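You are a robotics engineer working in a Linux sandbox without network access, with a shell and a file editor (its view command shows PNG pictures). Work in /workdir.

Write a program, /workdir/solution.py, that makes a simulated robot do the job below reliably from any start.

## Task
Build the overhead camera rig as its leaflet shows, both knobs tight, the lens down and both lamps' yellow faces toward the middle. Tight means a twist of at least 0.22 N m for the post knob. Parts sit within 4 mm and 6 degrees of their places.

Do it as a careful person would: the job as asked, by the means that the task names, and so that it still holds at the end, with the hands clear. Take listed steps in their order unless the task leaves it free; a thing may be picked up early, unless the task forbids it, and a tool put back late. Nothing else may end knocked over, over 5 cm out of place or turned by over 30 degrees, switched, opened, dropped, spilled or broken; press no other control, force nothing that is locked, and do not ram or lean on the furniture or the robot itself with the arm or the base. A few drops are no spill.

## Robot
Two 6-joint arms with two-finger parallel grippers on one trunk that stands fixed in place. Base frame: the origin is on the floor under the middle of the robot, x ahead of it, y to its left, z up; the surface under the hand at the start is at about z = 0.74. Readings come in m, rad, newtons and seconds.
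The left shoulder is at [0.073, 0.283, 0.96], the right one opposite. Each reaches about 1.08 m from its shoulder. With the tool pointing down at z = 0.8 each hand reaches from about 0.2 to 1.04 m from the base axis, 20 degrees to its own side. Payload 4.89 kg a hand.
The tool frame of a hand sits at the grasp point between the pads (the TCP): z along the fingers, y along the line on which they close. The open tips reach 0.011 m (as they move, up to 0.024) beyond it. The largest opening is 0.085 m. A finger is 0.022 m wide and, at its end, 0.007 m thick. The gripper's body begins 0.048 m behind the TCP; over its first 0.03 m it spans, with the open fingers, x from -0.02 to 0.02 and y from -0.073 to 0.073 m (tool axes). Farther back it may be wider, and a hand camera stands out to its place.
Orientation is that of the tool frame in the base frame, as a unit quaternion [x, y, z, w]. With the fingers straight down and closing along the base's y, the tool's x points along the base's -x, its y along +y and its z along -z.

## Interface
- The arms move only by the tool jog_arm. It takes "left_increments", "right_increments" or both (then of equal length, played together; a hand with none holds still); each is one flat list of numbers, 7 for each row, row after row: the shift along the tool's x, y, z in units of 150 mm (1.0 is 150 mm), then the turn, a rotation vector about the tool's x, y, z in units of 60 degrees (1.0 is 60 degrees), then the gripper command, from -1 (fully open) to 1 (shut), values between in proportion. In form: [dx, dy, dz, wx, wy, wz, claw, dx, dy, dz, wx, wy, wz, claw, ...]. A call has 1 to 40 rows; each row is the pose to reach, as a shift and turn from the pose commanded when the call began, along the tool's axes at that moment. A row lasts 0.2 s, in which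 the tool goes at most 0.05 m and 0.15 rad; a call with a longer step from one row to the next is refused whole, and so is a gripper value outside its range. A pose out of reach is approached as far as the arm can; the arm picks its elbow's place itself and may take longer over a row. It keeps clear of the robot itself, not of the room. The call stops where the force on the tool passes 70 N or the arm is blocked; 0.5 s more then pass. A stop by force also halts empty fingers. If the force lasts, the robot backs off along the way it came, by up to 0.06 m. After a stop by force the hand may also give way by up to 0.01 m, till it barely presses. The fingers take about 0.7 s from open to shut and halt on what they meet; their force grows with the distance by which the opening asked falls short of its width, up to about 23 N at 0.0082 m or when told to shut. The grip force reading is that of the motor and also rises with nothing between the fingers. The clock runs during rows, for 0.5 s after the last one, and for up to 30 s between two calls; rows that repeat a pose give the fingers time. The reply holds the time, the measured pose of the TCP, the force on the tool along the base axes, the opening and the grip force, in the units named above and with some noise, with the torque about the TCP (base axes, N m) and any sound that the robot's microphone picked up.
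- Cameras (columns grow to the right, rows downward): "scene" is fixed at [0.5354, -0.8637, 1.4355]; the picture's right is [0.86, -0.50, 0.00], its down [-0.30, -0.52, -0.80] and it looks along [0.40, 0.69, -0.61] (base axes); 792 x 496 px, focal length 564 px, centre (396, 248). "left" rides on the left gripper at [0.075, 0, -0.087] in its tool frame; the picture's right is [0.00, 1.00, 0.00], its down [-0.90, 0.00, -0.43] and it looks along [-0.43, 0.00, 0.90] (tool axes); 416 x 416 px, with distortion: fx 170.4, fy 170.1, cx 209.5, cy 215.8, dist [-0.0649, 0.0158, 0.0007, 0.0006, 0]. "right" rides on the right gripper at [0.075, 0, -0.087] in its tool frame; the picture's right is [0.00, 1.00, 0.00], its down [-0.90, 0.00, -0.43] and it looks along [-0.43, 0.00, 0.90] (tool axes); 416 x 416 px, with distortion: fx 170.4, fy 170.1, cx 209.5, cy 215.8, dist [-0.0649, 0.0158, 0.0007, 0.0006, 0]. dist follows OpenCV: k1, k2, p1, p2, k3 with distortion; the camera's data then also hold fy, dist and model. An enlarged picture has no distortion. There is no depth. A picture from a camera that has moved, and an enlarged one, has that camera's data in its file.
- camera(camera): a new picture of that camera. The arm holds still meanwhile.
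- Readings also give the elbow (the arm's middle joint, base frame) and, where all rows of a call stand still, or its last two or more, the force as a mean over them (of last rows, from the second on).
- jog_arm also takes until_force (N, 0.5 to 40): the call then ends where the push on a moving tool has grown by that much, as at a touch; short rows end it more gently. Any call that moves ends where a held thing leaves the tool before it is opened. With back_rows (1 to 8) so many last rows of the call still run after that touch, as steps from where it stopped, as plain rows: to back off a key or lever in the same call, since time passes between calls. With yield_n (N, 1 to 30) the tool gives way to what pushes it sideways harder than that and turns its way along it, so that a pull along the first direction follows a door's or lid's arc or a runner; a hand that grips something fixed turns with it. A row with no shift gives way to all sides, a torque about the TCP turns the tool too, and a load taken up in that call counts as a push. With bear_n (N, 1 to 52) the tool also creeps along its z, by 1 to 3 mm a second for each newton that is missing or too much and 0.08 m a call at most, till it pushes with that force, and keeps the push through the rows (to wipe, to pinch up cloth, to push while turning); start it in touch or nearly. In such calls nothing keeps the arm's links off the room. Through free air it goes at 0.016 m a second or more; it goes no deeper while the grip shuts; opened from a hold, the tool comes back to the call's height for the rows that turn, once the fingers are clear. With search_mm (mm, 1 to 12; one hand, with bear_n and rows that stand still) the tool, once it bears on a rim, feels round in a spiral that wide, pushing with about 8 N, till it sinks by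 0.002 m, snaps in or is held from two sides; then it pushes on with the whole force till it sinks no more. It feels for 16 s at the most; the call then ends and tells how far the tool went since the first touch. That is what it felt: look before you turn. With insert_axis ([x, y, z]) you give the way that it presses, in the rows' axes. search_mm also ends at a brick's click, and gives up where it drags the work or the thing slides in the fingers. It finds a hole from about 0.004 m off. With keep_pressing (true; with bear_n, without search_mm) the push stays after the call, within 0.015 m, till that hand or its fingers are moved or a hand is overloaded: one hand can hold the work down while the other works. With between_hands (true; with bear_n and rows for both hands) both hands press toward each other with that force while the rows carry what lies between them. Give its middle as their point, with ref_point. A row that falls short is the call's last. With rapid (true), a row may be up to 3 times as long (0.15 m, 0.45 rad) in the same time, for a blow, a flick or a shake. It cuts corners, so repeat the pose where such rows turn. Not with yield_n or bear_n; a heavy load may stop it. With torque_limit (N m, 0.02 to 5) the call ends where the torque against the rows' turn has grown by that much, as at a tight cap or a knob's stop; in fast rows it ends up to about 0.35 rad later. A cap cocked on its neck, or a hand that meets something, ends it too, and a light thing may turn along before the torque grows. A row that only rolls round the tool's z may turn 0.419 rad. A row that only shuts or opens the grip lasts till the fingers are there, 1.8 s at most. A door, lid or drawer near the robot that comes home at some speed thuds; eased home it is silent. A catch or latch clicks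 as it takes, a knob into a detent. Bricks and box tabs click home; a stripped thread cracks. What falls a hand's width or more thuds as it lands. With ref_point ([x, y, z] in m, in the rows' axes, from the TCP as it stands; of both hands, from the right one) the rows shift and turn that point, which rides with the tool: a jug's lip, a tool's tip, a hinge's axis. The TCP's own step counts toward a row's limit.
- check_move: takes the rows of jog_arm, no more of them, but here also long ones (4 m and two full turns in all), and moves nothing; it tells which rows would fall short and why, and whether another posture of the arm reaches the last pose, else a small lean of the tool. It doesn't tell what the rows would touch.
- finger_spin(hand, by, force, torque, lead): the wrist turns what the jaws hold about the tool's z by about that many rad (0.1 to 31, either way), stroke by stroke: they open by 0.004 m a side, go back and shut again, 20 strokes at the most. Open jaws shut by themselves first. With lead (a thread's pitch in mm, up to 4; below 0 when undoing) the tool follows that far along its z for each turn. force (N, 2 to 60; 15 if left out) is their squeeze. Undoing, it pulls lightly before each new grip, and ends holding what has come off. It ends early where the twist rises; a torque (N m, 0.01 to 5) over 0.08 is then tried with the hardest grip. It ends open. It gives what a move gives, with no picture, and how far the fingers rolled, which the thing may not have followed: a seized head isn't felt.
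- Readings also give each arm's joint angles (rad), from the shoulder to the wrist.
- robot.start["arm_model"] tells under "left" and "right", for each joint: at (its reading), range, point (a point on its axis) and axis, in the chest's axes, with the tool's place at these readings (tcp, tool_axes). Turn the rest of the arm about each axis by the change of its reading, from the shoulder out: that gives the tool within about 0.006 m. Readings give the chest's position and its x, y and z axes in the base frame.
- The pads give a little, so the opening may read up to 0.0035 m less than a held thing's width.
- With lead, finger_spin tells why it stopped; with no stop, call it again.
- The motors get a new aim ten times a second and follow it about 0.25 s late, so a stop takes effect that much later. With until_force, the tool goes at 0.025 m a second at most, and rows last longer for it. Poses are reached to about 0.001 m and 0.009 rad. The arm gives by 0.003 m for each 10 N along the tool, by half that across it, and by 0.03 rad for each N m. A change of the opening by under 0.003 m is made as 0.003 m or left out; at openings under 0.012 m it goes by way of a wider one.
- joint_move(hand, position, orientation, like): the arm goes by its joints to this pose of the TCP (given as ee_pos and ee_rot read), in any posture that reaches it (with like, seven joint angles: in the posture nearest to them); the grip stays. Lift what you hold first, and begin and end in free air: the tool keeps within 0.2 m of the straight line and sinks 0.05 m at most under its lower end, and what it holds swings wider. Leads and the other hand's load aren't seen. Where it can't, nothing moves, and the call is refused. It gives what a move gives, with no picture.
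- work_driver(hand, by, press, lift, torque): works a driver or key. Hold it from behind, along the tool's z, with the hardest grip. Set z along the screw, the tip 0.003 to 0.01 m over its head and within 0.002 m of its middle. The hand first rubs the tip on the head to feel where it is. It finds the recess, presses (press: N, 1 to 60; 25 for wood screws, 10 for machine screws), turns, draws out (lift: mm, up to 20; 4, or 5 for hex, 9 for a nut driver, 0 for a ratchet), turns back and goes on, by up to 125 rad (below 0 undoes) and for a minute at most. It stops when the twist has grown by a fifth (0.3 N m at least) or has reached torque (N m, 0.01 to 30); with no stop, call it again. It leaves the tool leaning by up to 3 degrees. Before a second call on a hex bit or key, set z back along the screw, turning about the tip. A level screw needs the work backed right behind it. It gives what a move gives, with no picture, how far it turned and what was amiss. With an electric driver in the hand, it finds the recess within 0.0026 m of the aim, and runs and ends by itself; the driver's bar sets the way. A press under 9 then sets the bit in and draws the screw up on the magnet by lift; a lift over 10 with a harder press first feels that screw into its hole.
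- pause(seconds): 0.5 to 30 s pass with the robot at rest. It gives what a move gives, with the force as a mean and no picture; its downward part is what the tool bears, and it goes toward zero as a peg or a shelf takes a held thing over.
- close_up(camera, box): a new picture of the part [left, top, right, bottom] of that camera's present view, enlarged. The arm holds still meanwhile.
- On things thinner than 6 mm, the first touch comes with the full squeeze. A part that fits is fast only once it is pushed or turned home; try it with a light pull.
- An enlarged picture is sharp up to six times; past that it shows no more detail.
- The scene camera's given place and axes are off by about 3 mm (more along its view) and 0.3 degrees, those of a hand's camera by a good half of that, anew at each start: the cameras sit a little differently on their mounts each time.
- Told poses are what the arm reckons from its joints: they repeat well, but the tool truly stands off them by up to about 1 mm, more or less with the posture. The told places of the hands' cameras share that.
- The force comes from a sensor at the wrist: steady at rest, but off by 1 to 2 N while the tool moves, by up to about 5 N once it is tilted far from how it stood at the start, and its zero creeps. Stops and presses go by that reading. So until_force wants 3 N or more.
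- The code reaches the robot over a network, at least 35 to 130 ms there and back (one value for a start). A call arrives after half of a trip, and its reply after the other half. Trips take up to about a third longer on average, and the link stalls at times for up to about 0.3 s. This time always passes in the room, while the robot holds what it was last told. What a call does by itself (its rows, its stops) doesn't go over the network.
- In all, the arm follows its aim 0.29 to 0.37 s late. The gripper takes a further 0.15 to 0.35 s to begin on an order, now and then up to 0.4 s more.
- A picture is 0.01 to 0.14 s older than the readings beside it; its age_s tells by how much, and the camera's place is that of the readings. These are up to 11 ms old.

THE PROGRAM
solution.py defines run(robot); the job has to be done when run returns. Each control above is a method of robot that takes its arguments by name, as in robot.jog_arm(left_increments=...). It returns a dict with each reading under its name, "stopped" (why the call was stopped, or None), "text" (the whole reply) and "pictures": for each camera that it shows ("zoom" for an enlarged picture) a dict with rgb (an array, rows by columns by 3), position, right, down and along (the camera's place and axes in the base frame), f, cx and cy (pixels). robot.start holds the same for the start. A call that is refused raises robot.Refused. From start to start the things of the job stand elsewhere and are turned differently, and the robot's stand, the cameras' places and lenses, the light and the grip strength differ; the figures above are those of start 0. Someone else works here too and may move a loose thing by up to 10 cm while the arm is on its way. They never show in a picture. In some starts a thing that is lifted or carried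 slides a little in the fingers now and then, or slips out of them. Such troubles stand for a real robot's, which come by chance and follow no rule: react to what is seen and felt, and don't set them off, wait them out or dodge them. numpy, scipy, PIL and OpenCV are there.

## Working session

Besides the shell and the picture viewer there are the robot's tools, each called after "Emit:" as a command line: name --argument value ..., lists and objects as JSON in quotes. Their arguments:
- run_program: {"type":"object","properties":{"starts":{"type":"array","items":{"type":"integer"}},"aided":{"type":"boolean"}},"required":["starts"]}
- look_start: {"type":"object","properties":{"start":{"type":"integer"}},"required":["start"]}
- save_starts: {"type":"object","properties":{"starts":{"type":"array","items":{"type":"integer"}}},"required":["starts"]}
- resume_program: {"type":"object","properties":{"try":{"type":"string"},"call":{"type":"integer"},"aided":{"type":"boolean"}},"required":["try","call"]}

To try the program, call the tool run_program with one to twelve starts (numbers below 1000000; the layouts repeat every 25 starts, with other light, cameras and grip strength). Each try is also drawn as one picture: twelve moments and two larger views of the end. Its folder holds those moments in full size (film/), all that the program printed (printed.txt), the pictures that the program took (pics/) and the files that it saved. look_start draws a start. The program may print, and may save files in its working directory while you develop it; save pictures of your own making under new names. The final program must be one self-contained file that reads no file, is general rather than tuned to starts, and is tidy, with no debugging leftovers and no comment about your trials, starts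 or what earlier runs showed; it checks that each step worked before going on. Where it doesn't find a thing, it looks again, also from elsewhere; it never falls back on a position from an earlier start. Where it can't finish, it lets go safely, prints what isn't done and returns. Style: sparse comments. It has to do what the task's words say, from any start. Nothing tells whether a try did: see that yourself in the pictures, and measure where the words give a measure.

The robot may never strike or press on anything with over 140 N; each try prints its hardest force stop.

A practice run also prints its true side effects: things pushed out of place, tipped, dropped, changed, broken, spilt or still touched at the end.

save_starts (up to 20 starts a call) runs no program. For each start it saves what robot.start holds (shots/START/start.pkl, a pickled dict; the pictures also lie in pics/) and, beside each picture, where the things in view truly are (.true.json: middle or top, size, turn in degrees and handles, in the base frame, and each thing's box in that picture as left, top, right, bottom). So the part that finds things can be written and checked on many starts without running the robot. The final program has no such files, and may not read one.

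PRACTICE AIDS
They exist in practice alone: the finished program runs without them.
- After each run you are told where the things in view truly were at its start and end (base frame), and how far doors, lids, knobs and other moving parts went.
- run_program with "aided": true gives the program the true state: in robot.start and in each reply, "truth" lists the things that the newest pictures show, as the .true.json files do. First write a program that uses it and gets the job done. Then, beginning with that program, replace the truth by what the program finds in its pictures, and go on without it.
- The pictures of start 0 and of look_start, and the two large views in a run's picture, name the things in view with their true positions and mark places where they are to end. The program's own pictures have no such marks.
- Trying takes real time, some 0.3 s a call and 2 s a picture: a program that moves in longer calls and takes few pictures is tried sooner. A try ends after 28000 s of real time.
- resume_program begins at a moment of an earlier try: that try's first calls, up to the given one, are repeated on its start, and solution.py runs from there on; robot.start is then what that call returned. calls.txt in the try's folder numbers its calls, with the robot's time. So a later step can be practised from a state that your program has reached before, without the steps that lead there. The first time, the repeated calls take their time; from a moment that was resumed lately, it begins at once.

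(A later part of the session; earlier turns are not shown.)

```bash
cd /workdir; ls; wc -l src/*
```

```text
__pycache__
build.sh
colours.pkl
dev_colour.py
dev_colour2.py
dev_common.py
dev_detect.py
dev_dims.py
dev_dims2.py
dev_mosaic.py
dev_pads.py
dev_plan.py
dev_tail.py
dims.pkl
exp
par.sh
pics
runs
scenes
shots
solution.py
src
start0
sub.py
tools_fits.py
tools_log.sh
tools_map.py
tools_resume.py
tools_sheet.py
tools_truth.py
tools_vis.py
true_poses.pkl
versions
   93 src/10_geometry.py
  140 src/20_shape.py
  173 src/30_parts.py
  100 src/35_kinematics.py
  193 src/40_fit.py
  237 src/45_detect.py
  172 src/50_arm.py
  229 src/55_plan.py
  247 src/60_layout.py
  311 src/70_hands.py
  213 src/80_job.py
 2108 total
```

```bash
cd /workdir; cat src/10_geometry.py src/20_shape.py src/30_parts.py
```

```text
"""Builds the overhead camera rig in the order of its leaflet."""
import itertools
from dataclasses import dataclass, field
from functools import cached_property, lru_cache

import cv2
import numpy as np
from scipy import ndimage
from scipy.sparse.csgraph import dijkstra
from scipy.spatial import ConvexHull
from scipy.spatial.transform import Rotation

MM = 0.001
DEG = np.pi / 180
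TABLE = 0.74
HANDS = ("left", "right")
X, Y, Z = np.eye(3)


# ---------------------------------------------------------------- geometry

def rot(vector):
    return Rotation.from_rotvec(vector).as_matrix()


def rotvec(matrix):
    return Rotation.from_matrix(matrix).as_rotvec()


def pose(R=None, p=(0, 0, 0)):
    T = np.eye(4)
    if R is not None:
        T[:3, :3] = R
    T[:3, 3] = p
    return T


def flat(x, y, z=0.0, yaw=0.0):
    return pose(rot(Z * yaw), (x, y, z))


def inverse(T):
    out = np.zeros_like(T)
    out[..., :3, :3] = np.swapaxes(T[..., :3, :3], -1, -2)
    out[..., :3, 3] = -np.einsum("...ij,...j->...i", out[..., :3, :3], T[..., :3, 3])
    out[..., 3, 3] = 1
    return out


def trued(T):
    return pose(Rotation.from_matrix(T[:3, :3]).as_matrix(), T[:3, 3])


def apply(T, points):
    return np.asarray(points) @ np.swapaxes(T[..., :3, :3], -1, -2) + (T[:3, 3] if T.ndim == 2 else T[..., None, :3, 3])


def shifted(T, offset):
    out = np.array(T)
    out[..., :3, 3] += offset
    return out


def twist(six):
    six = np.asarray(six, float)
    out = np.broadcast_to(np.eye(4), six.shape[:-1] + (4, 4)).copy()
    out[..., :3, :3] = rot(six[..., 3:])
    out[..., :3, 3] = six[..., :3]
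    return out


def untwist(T):
    return np.concatenate([T[..., :3, 3], rotvec(T[..., :3, :3])], axis=-1)


def yaw_of(T):
    return np.arctan2(T[1, 0], T[0, 0])


def wrap(angle):
    return (angle + np.pi) % (2 * np.pi) - np.pi


def norm(v):
    return np.linalg.norm(v, axis=-1)


def unit(v):
    return v / np.maximum(norm(v), 1e-12)[..., None]


def angle_between(a, b):
    return np.arccos(np.clip(np.sum(unit(a) * unit(b), axis=-1), -1, 1))


# ---------------------------------------------------------------- shapes (made in mm, kept in m)

def circle(radius, z, x=0.0, y=0.0, n=40):
    a = np.arange(n) * 2 * np.pi / n
    return np.stack([x + radius * np.cos(a), y + radius * np.sin(a), np.full(n, float(z))], axis=1)


def rectangle(hx, hy, z, x=0.0, y=0.0):
    return np.array([[x + i * hx, y + j * hy, z] for i, j in ((1, 1), (-1, 1), (-1, -1), (1, -1))], float)


class Solid:
    def __init__(self, corners, rounded=False, turned=False):
        self.corners = np.asarray(corners, float) * MM
        self.rounded = rounded
        planes = ConvexHull(self.corners).equations
        self.planes = planes[np.unique(planes.round(5), axis=0, return_index=True)[1]]
        self.middle = (self.corners.min(0) + self.corners.max(0)) / 2
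        self.half = self.corners.max(0) - self.middle
        self.fillet = self.half[0] if turned else 0.0
        self.radius = norm(self.corners - self.middle).max()

    def distance(self, points):
        """Signed distance to the upright box or cylinder round the solid."""
        q = np.abs(points - self.middle) - self.half
        x, y, z = q[..., 0] + self.fillet, q[..., 1] + self.fillet, q[..., 2]
        side = np.hypot(np.maximum(x, 0), np.maximum(y, 0)) + np.minimum(np.maximum(x, y), 0) - self.fillet
        return np.hypot(np.maximum(side, 0), np.maximum(z, 0)) + np.minimum(np.maximum(side, z), 0)

    def balls(self):
        radius = min(self.half.min(), 8 * MM)
        axes = [np.linspace(-h, h, int(np.ceil(2 * h / (15 * MM) - 0.05)) + 1) if h > MM else [0.0]
                for h in self.half - radius]
        grid = np.array(list(itertools.product(*axes)))
        if self.fillet > radius:
            grid[:, :2] *= np.minimum(1, (self.fillet - radius) / np.maximum(norm(grid[:, :2]), 1e-9))[:, None]
        return np.hstack([grid + self.middle, np.full((len(grid), 1), radius)])

    def hides(self, eye, points, skin):
        rays = points - eye
        along = np.clip(rays @ (self.middle - eye) / np.sum(rays * rays, axis=1), 0, 1)
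        near = np.flatnonzero(norm(eye + along[:, None] * rays - self.middle) < self.radius + abs(skin))
        hidden = np.zeros(len(points), bool)
        if len(near):
            start = self.planes[:, :3] @ eye + self.planes[:, 3] + skin
            slope = rays[near] @ self.planes[:, :3].T
            slope[np.abs(slope) < 1e-9] = 1e-9
            t = -start / slope
            hidden[near] = np.where(slope < 0, t, 0).max(1) < np.where(slope > 0, t, 1).min(1).clip(max=1)
        return hidden


class Shape:
    """Convex solids, which hide and collide, and the sharp or painted edges that pictures show."""

    def __init__(self):
        self.solids = []
        self.points = np.zeros((0, 3))
        self.tangents = np.zeros((0, 3))
        self.facings = np.zeros((0, 3))

    def line(self, corners, closed=True, step=1.2, facing=0):
        """Adds an edge; with facing it shows only from its right (1) or its left (-1)."""
        corners = np.asarray(corners, float)
        if closed:
            corners = np.vstack([corners, corners[:1]])
        run = np.concatenate([[0], np.cumsum(norm(np.diff(corners, axis=0)))])
        count = max(2, int(run[-1] / step))
        at = (np.arange(count) + 0.5) * run[-1] / count
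        k = np.searchsorted(run, at) - 1
        tangents = unit(corners[k + 1] - corners[k])
        self.points = np.vstack([self.points, (corners[k] + tangents * (at - run[k])[:, None]) * MM])
        self.tangents = np.vstack([self.tangents, tangents])
        self.facings = np.vstack([self.facings, facing * np.cross(tangents, Z)])
        return self

    def prism(self, *rings, edges=True):
        self.solids.append(Solid(np.vstack(rings)))
        if edges:
            for ring in rings:
                self.line(ring)
            for corners in zip(*rings):
                self.line(corners, closed=False)
        return self

    def box(self, hx, hy, z0, z1, x=0.0, y=0.0, edges=True):
        return self.prism(rectangle(hx, hy, z0, x, y), rectangle(hx, hy, z1, x, y), edges=edges)

    def soft_box(self, hx, hy, z0, z1, r):
        steps = np.linspace(0, np.pi / 2, 4)
        octant = np.unique(np.round([[np.cos(a) * np.cos(b), np.sin(a) * np.cos(b), np.sin(b)]
                                     for a in steps for b in steps], 6), axis=0)
        corner = octant * r + [hx - r, hy - r, (z1 - z0) / 2 - r]
        corners = np.vstack([corner * s for s in itertools.product((-1, 1), repeat=3)])
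        self.solids.append(Solid(corners + [0, 0, (z0 + z1) / 2], rounded=True))
        return self

    def lathe(self, profile, x=0.0, y=0.0, n=40):
        self.solids.append(Solid(np.vstack([circle(r, z, x, y, n) for r, z in profile]), rounded=True, turned=True))
        return self

    def edges(self, eye):
        """Edge points and their tangents for an eye in the shape's frame, outlines included."""
        shown = np.sum((eye - self.points) * self.facings, axis=1) >= 0
        points, tangents = [self.points[shown]], [self.tangents[shown]]
        for solid in self.solids:
            if not solid.rounded:
                continue
            ahead = unit(solid.middle - eye)
            across = unit(np.cross(ahead, X if abs(ahead[0]) < 0.8 else Y))
            rays = solid.corners - eye
            seen = rays @ np.stack([across, np.cross(ahead, across)], axis=1) / (rays @ ahead)[:, None]
            hull = solid.corners[cv2.convexHull((seen * 1000).astype(np.float32), returnPoints=False)[:, 0]]
            outline = Shape().line(hull / MM)
            points.append(outline.points)
            tangents.append(outline.tangents)
        return np.vstack(points), np.vstack(tangents)

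    def hides(self, eye, points, skin=0.3 * MM):
        hidden = np.zeros(len(points), bool)
        for solid in self.solids:
            hidden |= solid.hides(eye, points, skin)
        return hidden

    def distance(self, points):
        return np.min([solid.distance(points) for solid in self.solids], axis=0)

    @cached_property
    def balls(self):
        return np.vstack([solid.balls() for solid in self.solids])

    @cached_property
    def bounds(self):
        return np.array([self.corners.min(0), self.corners.max(0)])

    @cached_property
    def corners(self):
        return np.vstack([self.points[::20]] + [solid.corners for solid in self.solids])


# ---------------------------------------------------------------- the parts (origin at the middle of the underside)

def base_shape():
    shape = Shape().soft_box(170, 70, 0, 12, 2.5)
    for radius, facing in ((29.3, -1), (32.8, 1)):
        shape.line(circle(radius, 14.5, 0, 20)).line(circle(radius, 12.1, 0, 20), facing=facing)
    for side in (-1, 1):
        shape.box(15.4, 15.4, 12, 40, side * 150, 20).line(rectangle(10.4, 10.4, 40, side * 150, 20))
        shape.prism(*[rectangle(half, half, z, side * 105, -35) for half, z in ((6, 12), (6, 25), (4, 28))])
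    return shape


def bar_shape():
    shape = Shape().box(168, 25, 0, 10).line(circle(18.5, 10))
    shape.lathe([(5, 10), (5, 26), (3.8, 28)], 100, n=16).line(circle(3.8, 28, 100))
    for side in (-1, 1):
        shape.line(circle(5, 10, side * 150))
        shape.lathe([(3, 10), (3, 20), (1.8, 22)], side * 62, n=16).line(circle(1.8, 22, side * 62))
    return shape


def lamp_shape():
    shape = Shape().soft_box(25, 13, 18, 82, 3).box(12.8, 12.8, 0, 18)
    for half, low, high in ((22, 51.4, 78.4), (20, 28.8, 42.4)):
        shape.line([[half, -13.3, low], [half, -13.3, high], [-half, -13.3, high], [-half, -13.3, low]])
    return shape


def post_shape():
    shape = Shape().prism(rectangle(7.2, 7.2, 0), rectangle(10, 10, 3), rectangle(10, 10, 170))
    return shape.lathe([(4, 170), (4, 190.5), (2.7, 192)], n=16)


def cradle_shape():
    shape = Shape().box(70, 25, 0, 8).line(circle(18.5, 8))
    for side in (-1, 1):
        shape.box(2.5, 25, 8, 20, side * 50.5).line(circle(3.7, 8, side * 62))
    return shape


def camera_shape():
    shape = Shape().soft_box(46.9, 27.9, 22.2, 52, 3.8).lathe([(17, 0), (17, 22.2)]).line(rectangle(30.7, 22.5, 52.4, -11.7))
    return shape.line(circle(8.3, 52.4, 33.6, -9.4)).line(circle(3.9, 52.4, 33.6, 15.3))


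def microphone_shape():
    shape = Shape().lathe([(13, 0), (13, 19.6)]).lathe([(9, 19.6), (9, 61.5), (7, 66)])
    return shape.line(circle(7, 66)).line(circle(9, 19.6))


def windscreen_shape():
    return Shape().lathe([(18, 0)] + [(18 * np.cos(a), 28 + 14.7 * np.sin(a)) for a in np.linspace(0, 1.45, 7)])


def dish_shape():
    shape = Shape().lathe([(27, 0), (35.5, 9.6), (40, 15.6), (41.7, 21.6), (43.8, 29.2), (41.6, 30.7)], n=48)
    return shape.line(circle(41.9, 31, n=60)).line(circle(44, 29.5, n=60))


def knob_shape():
    def star(z):
        ring = circle(1, z, n=60)
        ring[:, :2] *= 17.7 + 2.2 * np.cos(5 * np.arctan2(ring[:, 1:2], ring[:, :1]))
        return ring
    shape = Shape().lathe([(10, 0), (10, 13)]).line(star(13)).line(star(20.6))
    shape.solids.append(Solid(np.vstack([circle(17.7, 13), circle(17.7, 20.6)]), turned=True))
    return shape


@dataclass
class Pinch:
    """The pads close along the axis on the point; reaches list how far past it the tips may go."""
    point: tuple
    axis: tuple
    width: float
    reaches: tuple
    cost: float = 0.0


ROUND = 24
UPRIGHT, OVER, ON_SIDE, ON_END = np.zeros(3), X * np.pi, X * np.pi / 2, Y * np.pi / 2
RIM = (np.cos(16.2 * DEG), 0, -np.sin(16.2 * DEG))


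@dataclass(eq=False)
class Kind:
    name: str
    count: int
    shape: Shape
    turns: int
    paint: tuple
    pinches: list
    depth: float = 0.0
    proud: float = 0.0
    gentle: bool = False
    feel: bool = True
    squash: float = np.inf
    play: tuple = (0.008, 0.008)
    rests: tuple = (UPRIGHT,)
    marks: tuple = ()
    zones: tuple = ()

    @cached_property
    def middle(self):
        return self.shape.bounds.mean(0)

    @cached_property
    def symmetries(self):
        return twist(np.outer(np.arange(self.turns) * 2 * np.pi / self.turns, [0, 0, 0, 0, 0, 1]))

    def resting(self, rest):
        """The pose on a level at height zero, with the middle over the origin."""
        T = pose(rot(rest))
        middle = apply(T, self.middle)
        return shifted(T, (-middle[0], -middle[1], -apply(T, self.shape.corners)[:, 2].min()))


def patch(xs, ys, zs):
    return np.array(list(itertools.product(xs, ys, zs))) * MM


KINDS = {kind.name: kind for kind in (
    Kind("base", 1, base_shape(), 1, ("grey", "dark"), []),
    Kind("dish", 1, dish_shape(), ROUND, ("pale",), [Pinch((38.6, 0, 23.6), RIM, 6.2, (8, 4))],
         depth=3, proud=2, gentle=True, feel=False, play=(0.03, 0.03), rests=(UPRIGHT, OVER)),
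    Kind("lamp", 2, lamp_shape(), 1, ("dark", "grey", "yellow"),
         [Pinch((0, 0, 62), Y, 26, (16, 8)), Pinch((0, 0, 62), X, 50, (16, 8, 3), 0.1)],
         depth=16, rests=(UPRIGHT, ON_SIDE, -ON_SIDE, ON_END, -ON_END, OVER),
         marks=(("yellow", patch(range(-15, 16, 5), [-13.5], [33, 36, 39])),)),
    Kind("hood", 2, Shape().box(28.8, 16.8, 0, 32.7), 2, ("pale",),
         [Pinch((0, 0, 21), Y, 33.6, (10, 5)), Pinch((0, 0, 21), X, 57.6, (10, 5), 0.2)],
         depth=30, feel=False, rests=(UPRIGHT, ON_SIDE, ON_END, OVER)),
    Kind("post", 2, post_shape(), 4, ("pale",),
         [Pinch((0, 0, z), Y, 20, (7, 4, 1), abs(z - 100) / 100) for z in (85, 105, 125, 145)],
         depth=28, rests=(ON_END, UPRIGHT),
         marks=(("pale", patch([-10.2], [-5, 0, 5], [7, 15, 158, 166])),
                ("wood", np.vstack([patch([-8], [-9, 9], [178, 183, 188]), patch([0], [-4, 4], [-8, -12])])))),
    Kind("bar", 1, bar_shape(), 1, ("blue",),
         [Pinch((x, 0, 5), Y, 50, (2.5, 1, -0.5, -2, -3.5), abs(x) / 50) for x in (0, -25, 25)],
         depth=22, rests=(UPRIGHT,), marks=(("pale", patch([98, 100, 102], [-2, 0, 2], [28.2])),)),
    Kind("knob", 2, knob_shape(), 5, ("red",), [Pinch((0.3, 0, 17), X, 38.4, (9, 5))],
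         depth=12, proud=7, play=(0.02, 0.3), rests=(UPRIGHT, OVER)),
    Kind("cradle", 1, cradle_shape(), 2, ("red",),
         [Pinch((x, 0, 4), Y, 50, (2, 0.5, -1, -2.5, -4), abs(x) / 50) for x in (0, -25, 25)]
         + [Pinch((50.5, 0, 15), X, 5, (4, 2, 0), 2.0)],
         depth=12, rests=(UPRIGHT, OVER)),
    Kind("camera", 1, camera_shape(), 1, ("dark", "grey", "blue"), [Pinch((0, 0, 38), Y, 56, (10, 6))],
         depth=26, rests=(UPRIGHT, OVER, ON_SIDE, -ON_SIDE),
         marks=(("blue", patch([-36, -30, -24], [-15, 0, 15], [52.3])), ("pale", patch([31, 36], [-12, -7], [52.3])))),
    Kind("microphone", 1, microphone_shape(), ROUND, ("dark", "grey", "pale"), [Pinch((0, 0, 45), Y, 18, (14, 7))],
         depth=18, rests=(UPRIGHT, ON_END + Y * 0.066), marks=(("dark", circle(13.2, 8, n=12) * MM),),
         zones=((("dark", "grey"), 0, 18), (("pale",), 58, 66))),
    Kind("windscreen", 1, windscreen_shape(), ROUND, ("yellow",), [Pinch((0, 0, 20), Y, 36, (10, 6))],
         depth=26, gentle=True, feel=False, squash=3.3, rests=(UPRIGHT, ON_END)),
)}


@dataclass(eq=False)
class Part:
    kind: Kind
    T: np.ndarray
    score: float = 0.0
    askew: bool = False

    @property
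    def body(self):
        return self.kind.shape, self.T

    @property
    def middle(self):
        return apply(self.T, self.kind.middle)
```

```bash
cd /workdir; cat src/35_kinematics.py src/40_fit.py
```

```text
# ---------------------------------------------------------------- the arm's build
# Joints: heading, shoulder, elbow, then the tool's pitch, sideways lean and roll.

UPPER, FORE, OFFSET, WRIST, TOOL = 0.425, 0.392, 0.134, 0.1, 0.242
LONGEST = 0.804
OPEN = 0.085
DOWN = np.diag([-1.0, 1.0, -1.0])


def shoulder(side):
    return np.array([0.06, side * 0.42, 0.96])


def heading_axes(heading):
    c, s = np.cos(heading), np.sin(heading)
    return np.stack([c, s, 0 * c], axis=-1), np.stack([-s, c, 0 * c], axis=-1)


def solve_joints(side, T):
    """Joints for tool poses, and by how much each pose lies within comfortable reach (below zero: not at all)."""
    x, z = T[..., :3, 0], T[..., :3, 2]
    wrist = T[..., :3, 3] - TOOL * z - shoulder(side)
    out = np.sqrt(np.maximum(wrist[..., 0] ** 2 + wrist[..., 1] ** 2 - OFFSET ** 2, 1e-6))
    heading = np.arctan2(wrist[..., 1], wrist[..., 0]) + side * np.arctan2(OFFSET, out)
    ahead, left = heading_axes(heading)
    lean = np.arcsin(np.clip(np.sum(z * left, axis=-1), -1, 1))
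    pitch = np.arctan2(np.sum(z * ahead, axis=-1), -z[..., 2])
    back = -np.cos(pitch)[..., None] * ahead - np.sin(pitch)[..., None] * Z
    roll = np.arctan2(np.sum(x * np.cross(z, back), axis=-1), np.sum(x * back, axis=-1))
    far, high = out - WRIST * np.cos(pitch), wrist[..., 2] - WRIST * np.sin(pitch)
    span = np.hypot(far, high)
    elbow = np.arccos(np.clip((span ** 2 - UPPER ** 2 - FORE ** 2) / (2 * UPPER * FORE), -1, 1))
    lift = np.arctan2(far, high) - np.arctan2(FORE * np.sin(elbow), UPPER + FORE * np.cos(elbow))
    spare = np.min([LONGEST - span, span - 0.25, far - 0.1, 0.2 * (168 * DEG - np.abs(roll)),
                    0.2 * (65 * DEG - np.abs(lean)), 0.2 * (pitch + 70 * DEG), 0.2 * (100 * DEG - pitch)], axis=0)
    return np.stack([heading, lift, elbow, pitch, lean, roll], axis=-1), spare


def forward(side, q):
    """Tool poses, and balls that cover the links behind the gripper."""
    ahead, left = heading_axes(q[..., 0])
    _, lift, elbow, pitch, lean, roll = np.moveaxis(q[..., None], -2, 0)
    first = shoulder(side) + UPPER * (np.sin(lift) * ahead + np.cos(lift) * Z)
    second = first + FORE * (np.sin(lift + elbow) * ahead + np.cos(lift + elbow) * Z)
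    link = np.cos(pitch) * ahead + np.sin(pitch) * Z
    z = np.cos(lean) * (np.sin(pitch) * ahead - np.cos(pitch) * Z) + np.sin(lean) * left
    x = -np.cos(roll) * link - np.sin(roll) * np.cross(z, link)
    third = second - side * OFFSET * left
    wrist = third + WRIST * link
    T = np.zeros(q.shape[:-1] + (4, 4))
    T[..., :3, :] = np.stack([x, np.cross(z, x), z, wrist + TOOL * z], axis=-1)
    T[..., 3, 3] = 1
    centres = [first + (second - first) * t for t in (0, 0.3, 0.5, 0.7, 0.85)]
    centres += [second + side * left * d for d in (0.025, -0.025, -0.08)]
    centres += [third + link * d for d in (-0.025, 0.03)] + [wrist + z * d for d in (-0.025, 0.02, 0.06)]
    return T, np.stack(centres, axis=-2)


LINK_RADII = np.array([0.075, 0.055, 0.05, 0.05, 0.05] + [0.052] * 8)


def tip(width):
    """How far the fingertips stand beyond the TCP."""
    return np.sqrt(0.0575 ** 2 - (0.037 - (0.0853 - width) / 2) ** 2) - 0.033


@lru_cache
def hand_balls(width_mm):
    half, end = width_mm / 2, tip(width_mm * MM) / MM
    balls = []
    for k in (-1, 1):
        balls += [(x, k * (half + 3.5), end - 3.5, 3.5) for x in (-7.5, 0, 7.5)]
        balls += [(x, k * (half + 7), end - back, 7) for x in (-5, 5) for back in (12, 22, 32)]
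        balls += [(x, k * (half + 19), end - 49, 14) for x in (-5, 5)]
        balls += [(0, k * (half * 0.7 + 26), -55, 20), (0, k * 50, -82, 24), (0, k * 20, -68, 20)]
    balls += [(0, 0, -68, 20), (0, 0, -95, 38), (0, 0, -125, 41), (0, 0, -155, 43)]
    balls += [(82, 0, -102, 23), (58, 0, -118, 20), (-42, 0, -100, 20), (-42, 0, -117, 20)]
    return np.array(balls) * MM


@lru_cache
def hand_shape(width_mm):
    half, end = width_mm / 2, tip(width_mm * MM) / MM
    shape = Shape().box(22, 24, -75, -47, edges=False).lathe([(34, -62), (39, -75), (39, -125)], n=16)
    for k in (-1, 1):
        shape.box(11.3, 7.3, end - 38, end + 0.5, 0, k * (half + 7), edges=False)
        shape.prism(rectangle(19, 18, end - 37, 0, k * (half + 16)), rectangle(20, 35, -75, 0, k * 40), edges=False)
    return shape


def pad_edges(width_mm):
    shape, end = Shape(), tip(width_mm * MM) / MM
    for k in (-1, 1):
        face, back, root = k * width_mm / 2, k * (width_mm / 2 + 6.6), end - 37.3
        shape.line([[11, face, end - 4], [11, face, root], [-11, face, root], [-11, face, end - 4]], False, 0.6)
        shape.line([[11, back, end - 4], [11, back, root], [11, face, root]], False, 0.6)
        shape.line([[7, face, end], [-7, face, end]], False, 0.6)
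    return shape


# ---------------------------------------------------------------- pictures and edge fitting

class View:
    def __init__(self, picture, camera, T=None, blinds=()):
        self.camera = camera
        self.rgb = np.ascontiguousarray(picture["rgb"])
        axes = np.stack([picture["right"], picture["down"], picture["along"]], axis=1)
        self.told = trued(pose(axes, picture["position"]))
        self.T = self.told if T is None else T
        self.f = np.array([picture["f"], picture.get("fy") or picture["f"]])
        self.centre = np.array([picture["cx"], picture["cy"]]) - 0.5
        self.dist = picture.get("dist")
        self.size = np.array(self.rgb.shape[1::-1])
        self.blinds = list(blinds)
        self.tool = None
        self.wood = None
        self.labels = None

    @property
    def eye(self):
        return self.T[:3, 3]

    def project(self, points):
        local = (points - self.eye) @ self.T[:3, :3]
        xy = np.clip(local[..., :2] / np.maximum(local[..., 2:], 1e-3), -2.5, 2.5)
        if self.dist is not None:
            k1, k2, p1, p2, k3 = self.dist
            x, y = xy[..., 0], xy[..., 1]
            r = x * x + y * y
            gain = 1 + r * (k1 + r * (k2 + r * k3))
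            xy = np.stack([x * gain + 2 * p1 * x * y + p2 * (r + 2 * x * x),
                           y * gain + p1 * (r + 2 * y * y) + 2 * p2 * x * y], axis=-1)
        return xy * self.f + self.centre

    def inside(self, uv, margin=2):
        return np.all((uv >= margin) & (uv <= self.size - 1 - margin), axis=-1)

    def hidden(self, points, bodies=()):
        out = np.zeros(len(points), bool)
        for shape, T in [*self.blinds, *bodies]:
            back = inverse(T)
            out |= shape.hides(apply(back, self.eye), apply(back, points), skin=-0.5 * MM)
        return out

    def mask(self, bodies, grow=0):
        out = np.zeros(self.size[::-1], np.uint8)
        for shape, T in bodies:
            for solid in shape.solids:
                corners = apply(T, solid.corners)
                if ((corners - self.eye) @ self.T[:3, 2]).max() > 0:
                    cv2.fillConvexPoly(out, cv2.convexHull(np.round(self.project(corners)).astype(np.int32)), 1)
        return (cv2.dilate(out, np.ones((2 * grow + 1, 2 * grow + 1), np.uint8)) if grow else out) > 0

    def smooth(self, blur):
        return cv2.GaussianBlur(self.rgb.astype(np.float32), (0, 0), blur)


@lru_cache(8)
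def denoised(view):
    return view.smooth(0.6)


@lru_cache(8)
def slopes(view, blur):
    """The colour gradient's tensor, scaled so that a clear edge gives about one."""
    image = np.log(view.smooth(blur) + 25)
    gx, gy = (cv2.Sobel(image, cv2.CV_32F, *d, scale=blur / 8 / 0.12) for d in ((1, 0), (0, 1)))
    xx, xy, yy = (cv2.transform(product, np.ones((1, 3))) for product in (gx * gx, gx * gy, gy * gy))
    return np.dstack([xx, xy, yy]) / (xx + yy + 1)[..., None]


def sample(image, uv):
    grid = np.asarray(uv, np.float32).reshape(-1, 2)
    padded = np.zeros((-(-len(grid) // 256) * 256, 2), np.float32)
    padded[:len(grid)] = grid
    out = cv2.remap(image, padded.reshape(-1, 256, 2), None, cv2.INTER_LINEAR, borderMode=cv2.BORDER_REPLICATE)
    return out.reshape(-1, *image.shape[2:])[:len(grid)].reshape(uv.shape[:-1] + image.shape[2:])


def visible_edges(shape, T, view, others=(), most=500):
    eye = apply(inverse(T), view.eye)
    points, tangents = shape.edges(eye)
    keep = view.inside(view.project(apply(T, points)), 4) & (norm(np.cross(tangents, unit(points - eye))) > 0.3)
    points, tangents = points[keep], tangents[keep]
    stride = 1 + len(points) // (2 * most)
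    points, tangents = points[::stride], tangents[::stride]
    keep = ~shape.hides(eye, points) & ~view.hidden(apply(T, points), others)
    return points[keep], tangents[keep]


def project_edges(view, T, points, tangents):
    uv = view.project(apply(T, points))
    run = unit(view.project(apply(T, points + tangents * 0.2 * MM)) - uv)
    return uv, np.stack([-run[..., 1], run[..., 0]], axis=-1)


def edge_peaks(view, uv, normals, reach):
    """Offsets along the normals at which the colour steps, and how clear each step is (0 to 1)."""
    offsets = np.arange(-reach - 2, reach + 3, dtype=float)
    lines = uv[:, None] + offsets[:, None] * normals[:, None]
    side = np.stack([normals[:, 1], -normals[:, 0]], axis=1)[:, None]
    profile = sum(sample(denoised(view), lines + side * s) for s in (-1.5, 0, 1.5)) / 3
    step = norm(profile[:, 2:] - profile[:, :-2])
    before, here, after = step[:, :-2], step[:, 1:-1], step[:, 2:]
    peak = (here >= before) & (here > after) & view.inside(lines[:, 2:-2], 1)
    where = offsets[2:-2] + 0.5 * (before - after) / np.minimum(before - 2 * here + after, -1e-6)
    contrast = np.maximum(here - 4, 0) / (profile[:, 2:-2].mean(2) + 40)
    return np.where(peak, where, 0), peak * contrast ** 2 / (contrast ** 2 + 0.13 ** 2)


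def match_edges(view, uv, normals, spread):
    where, clear = edge_peaks(view, uv, normals, int(2.5 * spread) + 1)
    weight = clear * np.exp(-0.5 * (where / spread) ** 2)
    best = weight.argmax(1)[:, None]
    return np.take_along_axis(where, best, 1)[:, 0], np.take_along_axis(weight, best, 1)[:, 0]


def edge_jacobian(view, points, normals, frame):
    """Pixels along the normals for each small twist of the points in the given frame."""
    uv = view.project(points)
    pull = np.stack([np.sum((view.project(points + d * 1e-5) - uv) * normals, axis=1) / 1e-5
                     for d in frame[:3, :3].T], axis=1)
    return np.hstack([pull, np.cross(apply(inverse(frame), points), pull)])


@dataclass
class Fit:
    T: np.ndarray
    score: float = 0.0
    count: int = 0
    sigma: np.ndarray = field(default_factory=lambda: np.ones(6))


def edge_votes(view, poses, points, tangents, blur):
    """For each pose, how many of the edge points lie on a like edge in the blurred picture."""
    if len(poses) > 300:
        return np.concatenate([edge_votes(view, half, points, tangents, blur) for half in np.array_split(poses, 2)])
    uv, n = project_edges(view, poses, points, tangents)
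    t = sample(slopes(view, float(blur)), uv)
    lie = t[..., 0] * n[..., 0] ** 2 + 2 * t[..., 1] * n[..., 0] * n[..., 1] + t[..., 2] * n[..., 1] ** 2
    return np.sum(lie ** 2 / (t[..., 0] + t[..., 2] + 1e-6) * view.inside(uv), axis=1)


def scan_edges(shape, T, views, frame, spans, others=(), keep=3):
    """The poses on a grid of twists in the frame whose edges lie best on the pictures' edges."""
    size = norm(apply(inverse(frame) @ T, shape.corners)).max()
    travel = np.asarray(spans) * np.repeat([1, size / 1.5], 3)
    step = next(s for s in np.arange(1.2, 30, 0.2) * MM if np.prod(2 * np.ceil(travel / s) + 1) < 2500)
    axes = [np.linspace(-span, span, 2 * int(np.ceil(way / step)) + 1) for span, way in zip(spans, travel)]
    grid = np.stack(np.meshgrid(*axes, indexing="ij"), axis=-1)
    poses = frame @ twist(grid.reshape(-1, 6)) @ inverse(frame) @ T
    total = np.zeros(len(poses))
    for view in views:
        points, tangents = visible_edges(shape, T, view, others, most=110)
        if len(points) >= 8:
            pixels = step * view.f[0] / norm(apply(T, points).mean(0) - view.eye)
            total += edge_votes(view, poses, points, tangents, np.clip(round(pixels * 0.6), 1, 6))
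    cube = total.reshape(grid.shape[:-1])
    tops = np.flatnonzero(cube == ndimage.maximum_filter(cube, 3))
    tops = tops[np.argsort(-total[tops])[:keep]]
    return poses[tops[total[tops] >= 0.75 * total[tops[0]]]]


def refine_edges(shape, T, views, frame, sigmas, others=(), prior=None, spreads=(4, 3, 2, 1.5, 1.2, 1.0)):
    """Least squares on the edges; sigmas say how far each twist in the frame may stray from the prior pose."""
    prior = T if prior is None else prior
    stiff = 1 / np.asarray(sigmas, float) ** 2
    normal, score, count = np.diag(stiff), 0.0, 0
    for turn, spread in enumerate(spreads):
        if turn % 2 == 0:
            edges = [visible_edges(shape, T, view, others) for view in views]
        normal = np.diag(stiff)
        push = -stiff * untwist(inverse(frame) @ T @ inverse(prior) @ frame)
        score, count = 0.0, 0
        for view, (points, tangents) in zip(views, edges):
            if len(points) < 4:
                continue
            uv, normals = project_edges(view, T, points, tangents)
            offset, weight = match_edges(view, uv, normals, spread)
            J = edge_jacobian(view, apply(T, points), normals, frame)
            normal += 0.25 * J.T @ (J * weight[:, None])
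            push += 0.25 * J.T @ (offset * weight)
            score, count = score + weight.sum(), count + len(weight)
        T = trued(frame @ twist(np.linalg.solve(normal, push)) @ inverse(frame) @ T)
    return Fit(T, score / max(count, 1), count, np.sqrt(np.diag(np.linalg.inv(normal))))


def fit_edges(shape, T, views, frame, spans, sigmas, others=()):
    starts = [T, *scan_edges(shape, T, views, frame, spans, others)]
    return max((refine_edges(shape, start, views, frame, sigmas, others, T) for start in starts),
               key=lambda fit: fit.score)
```

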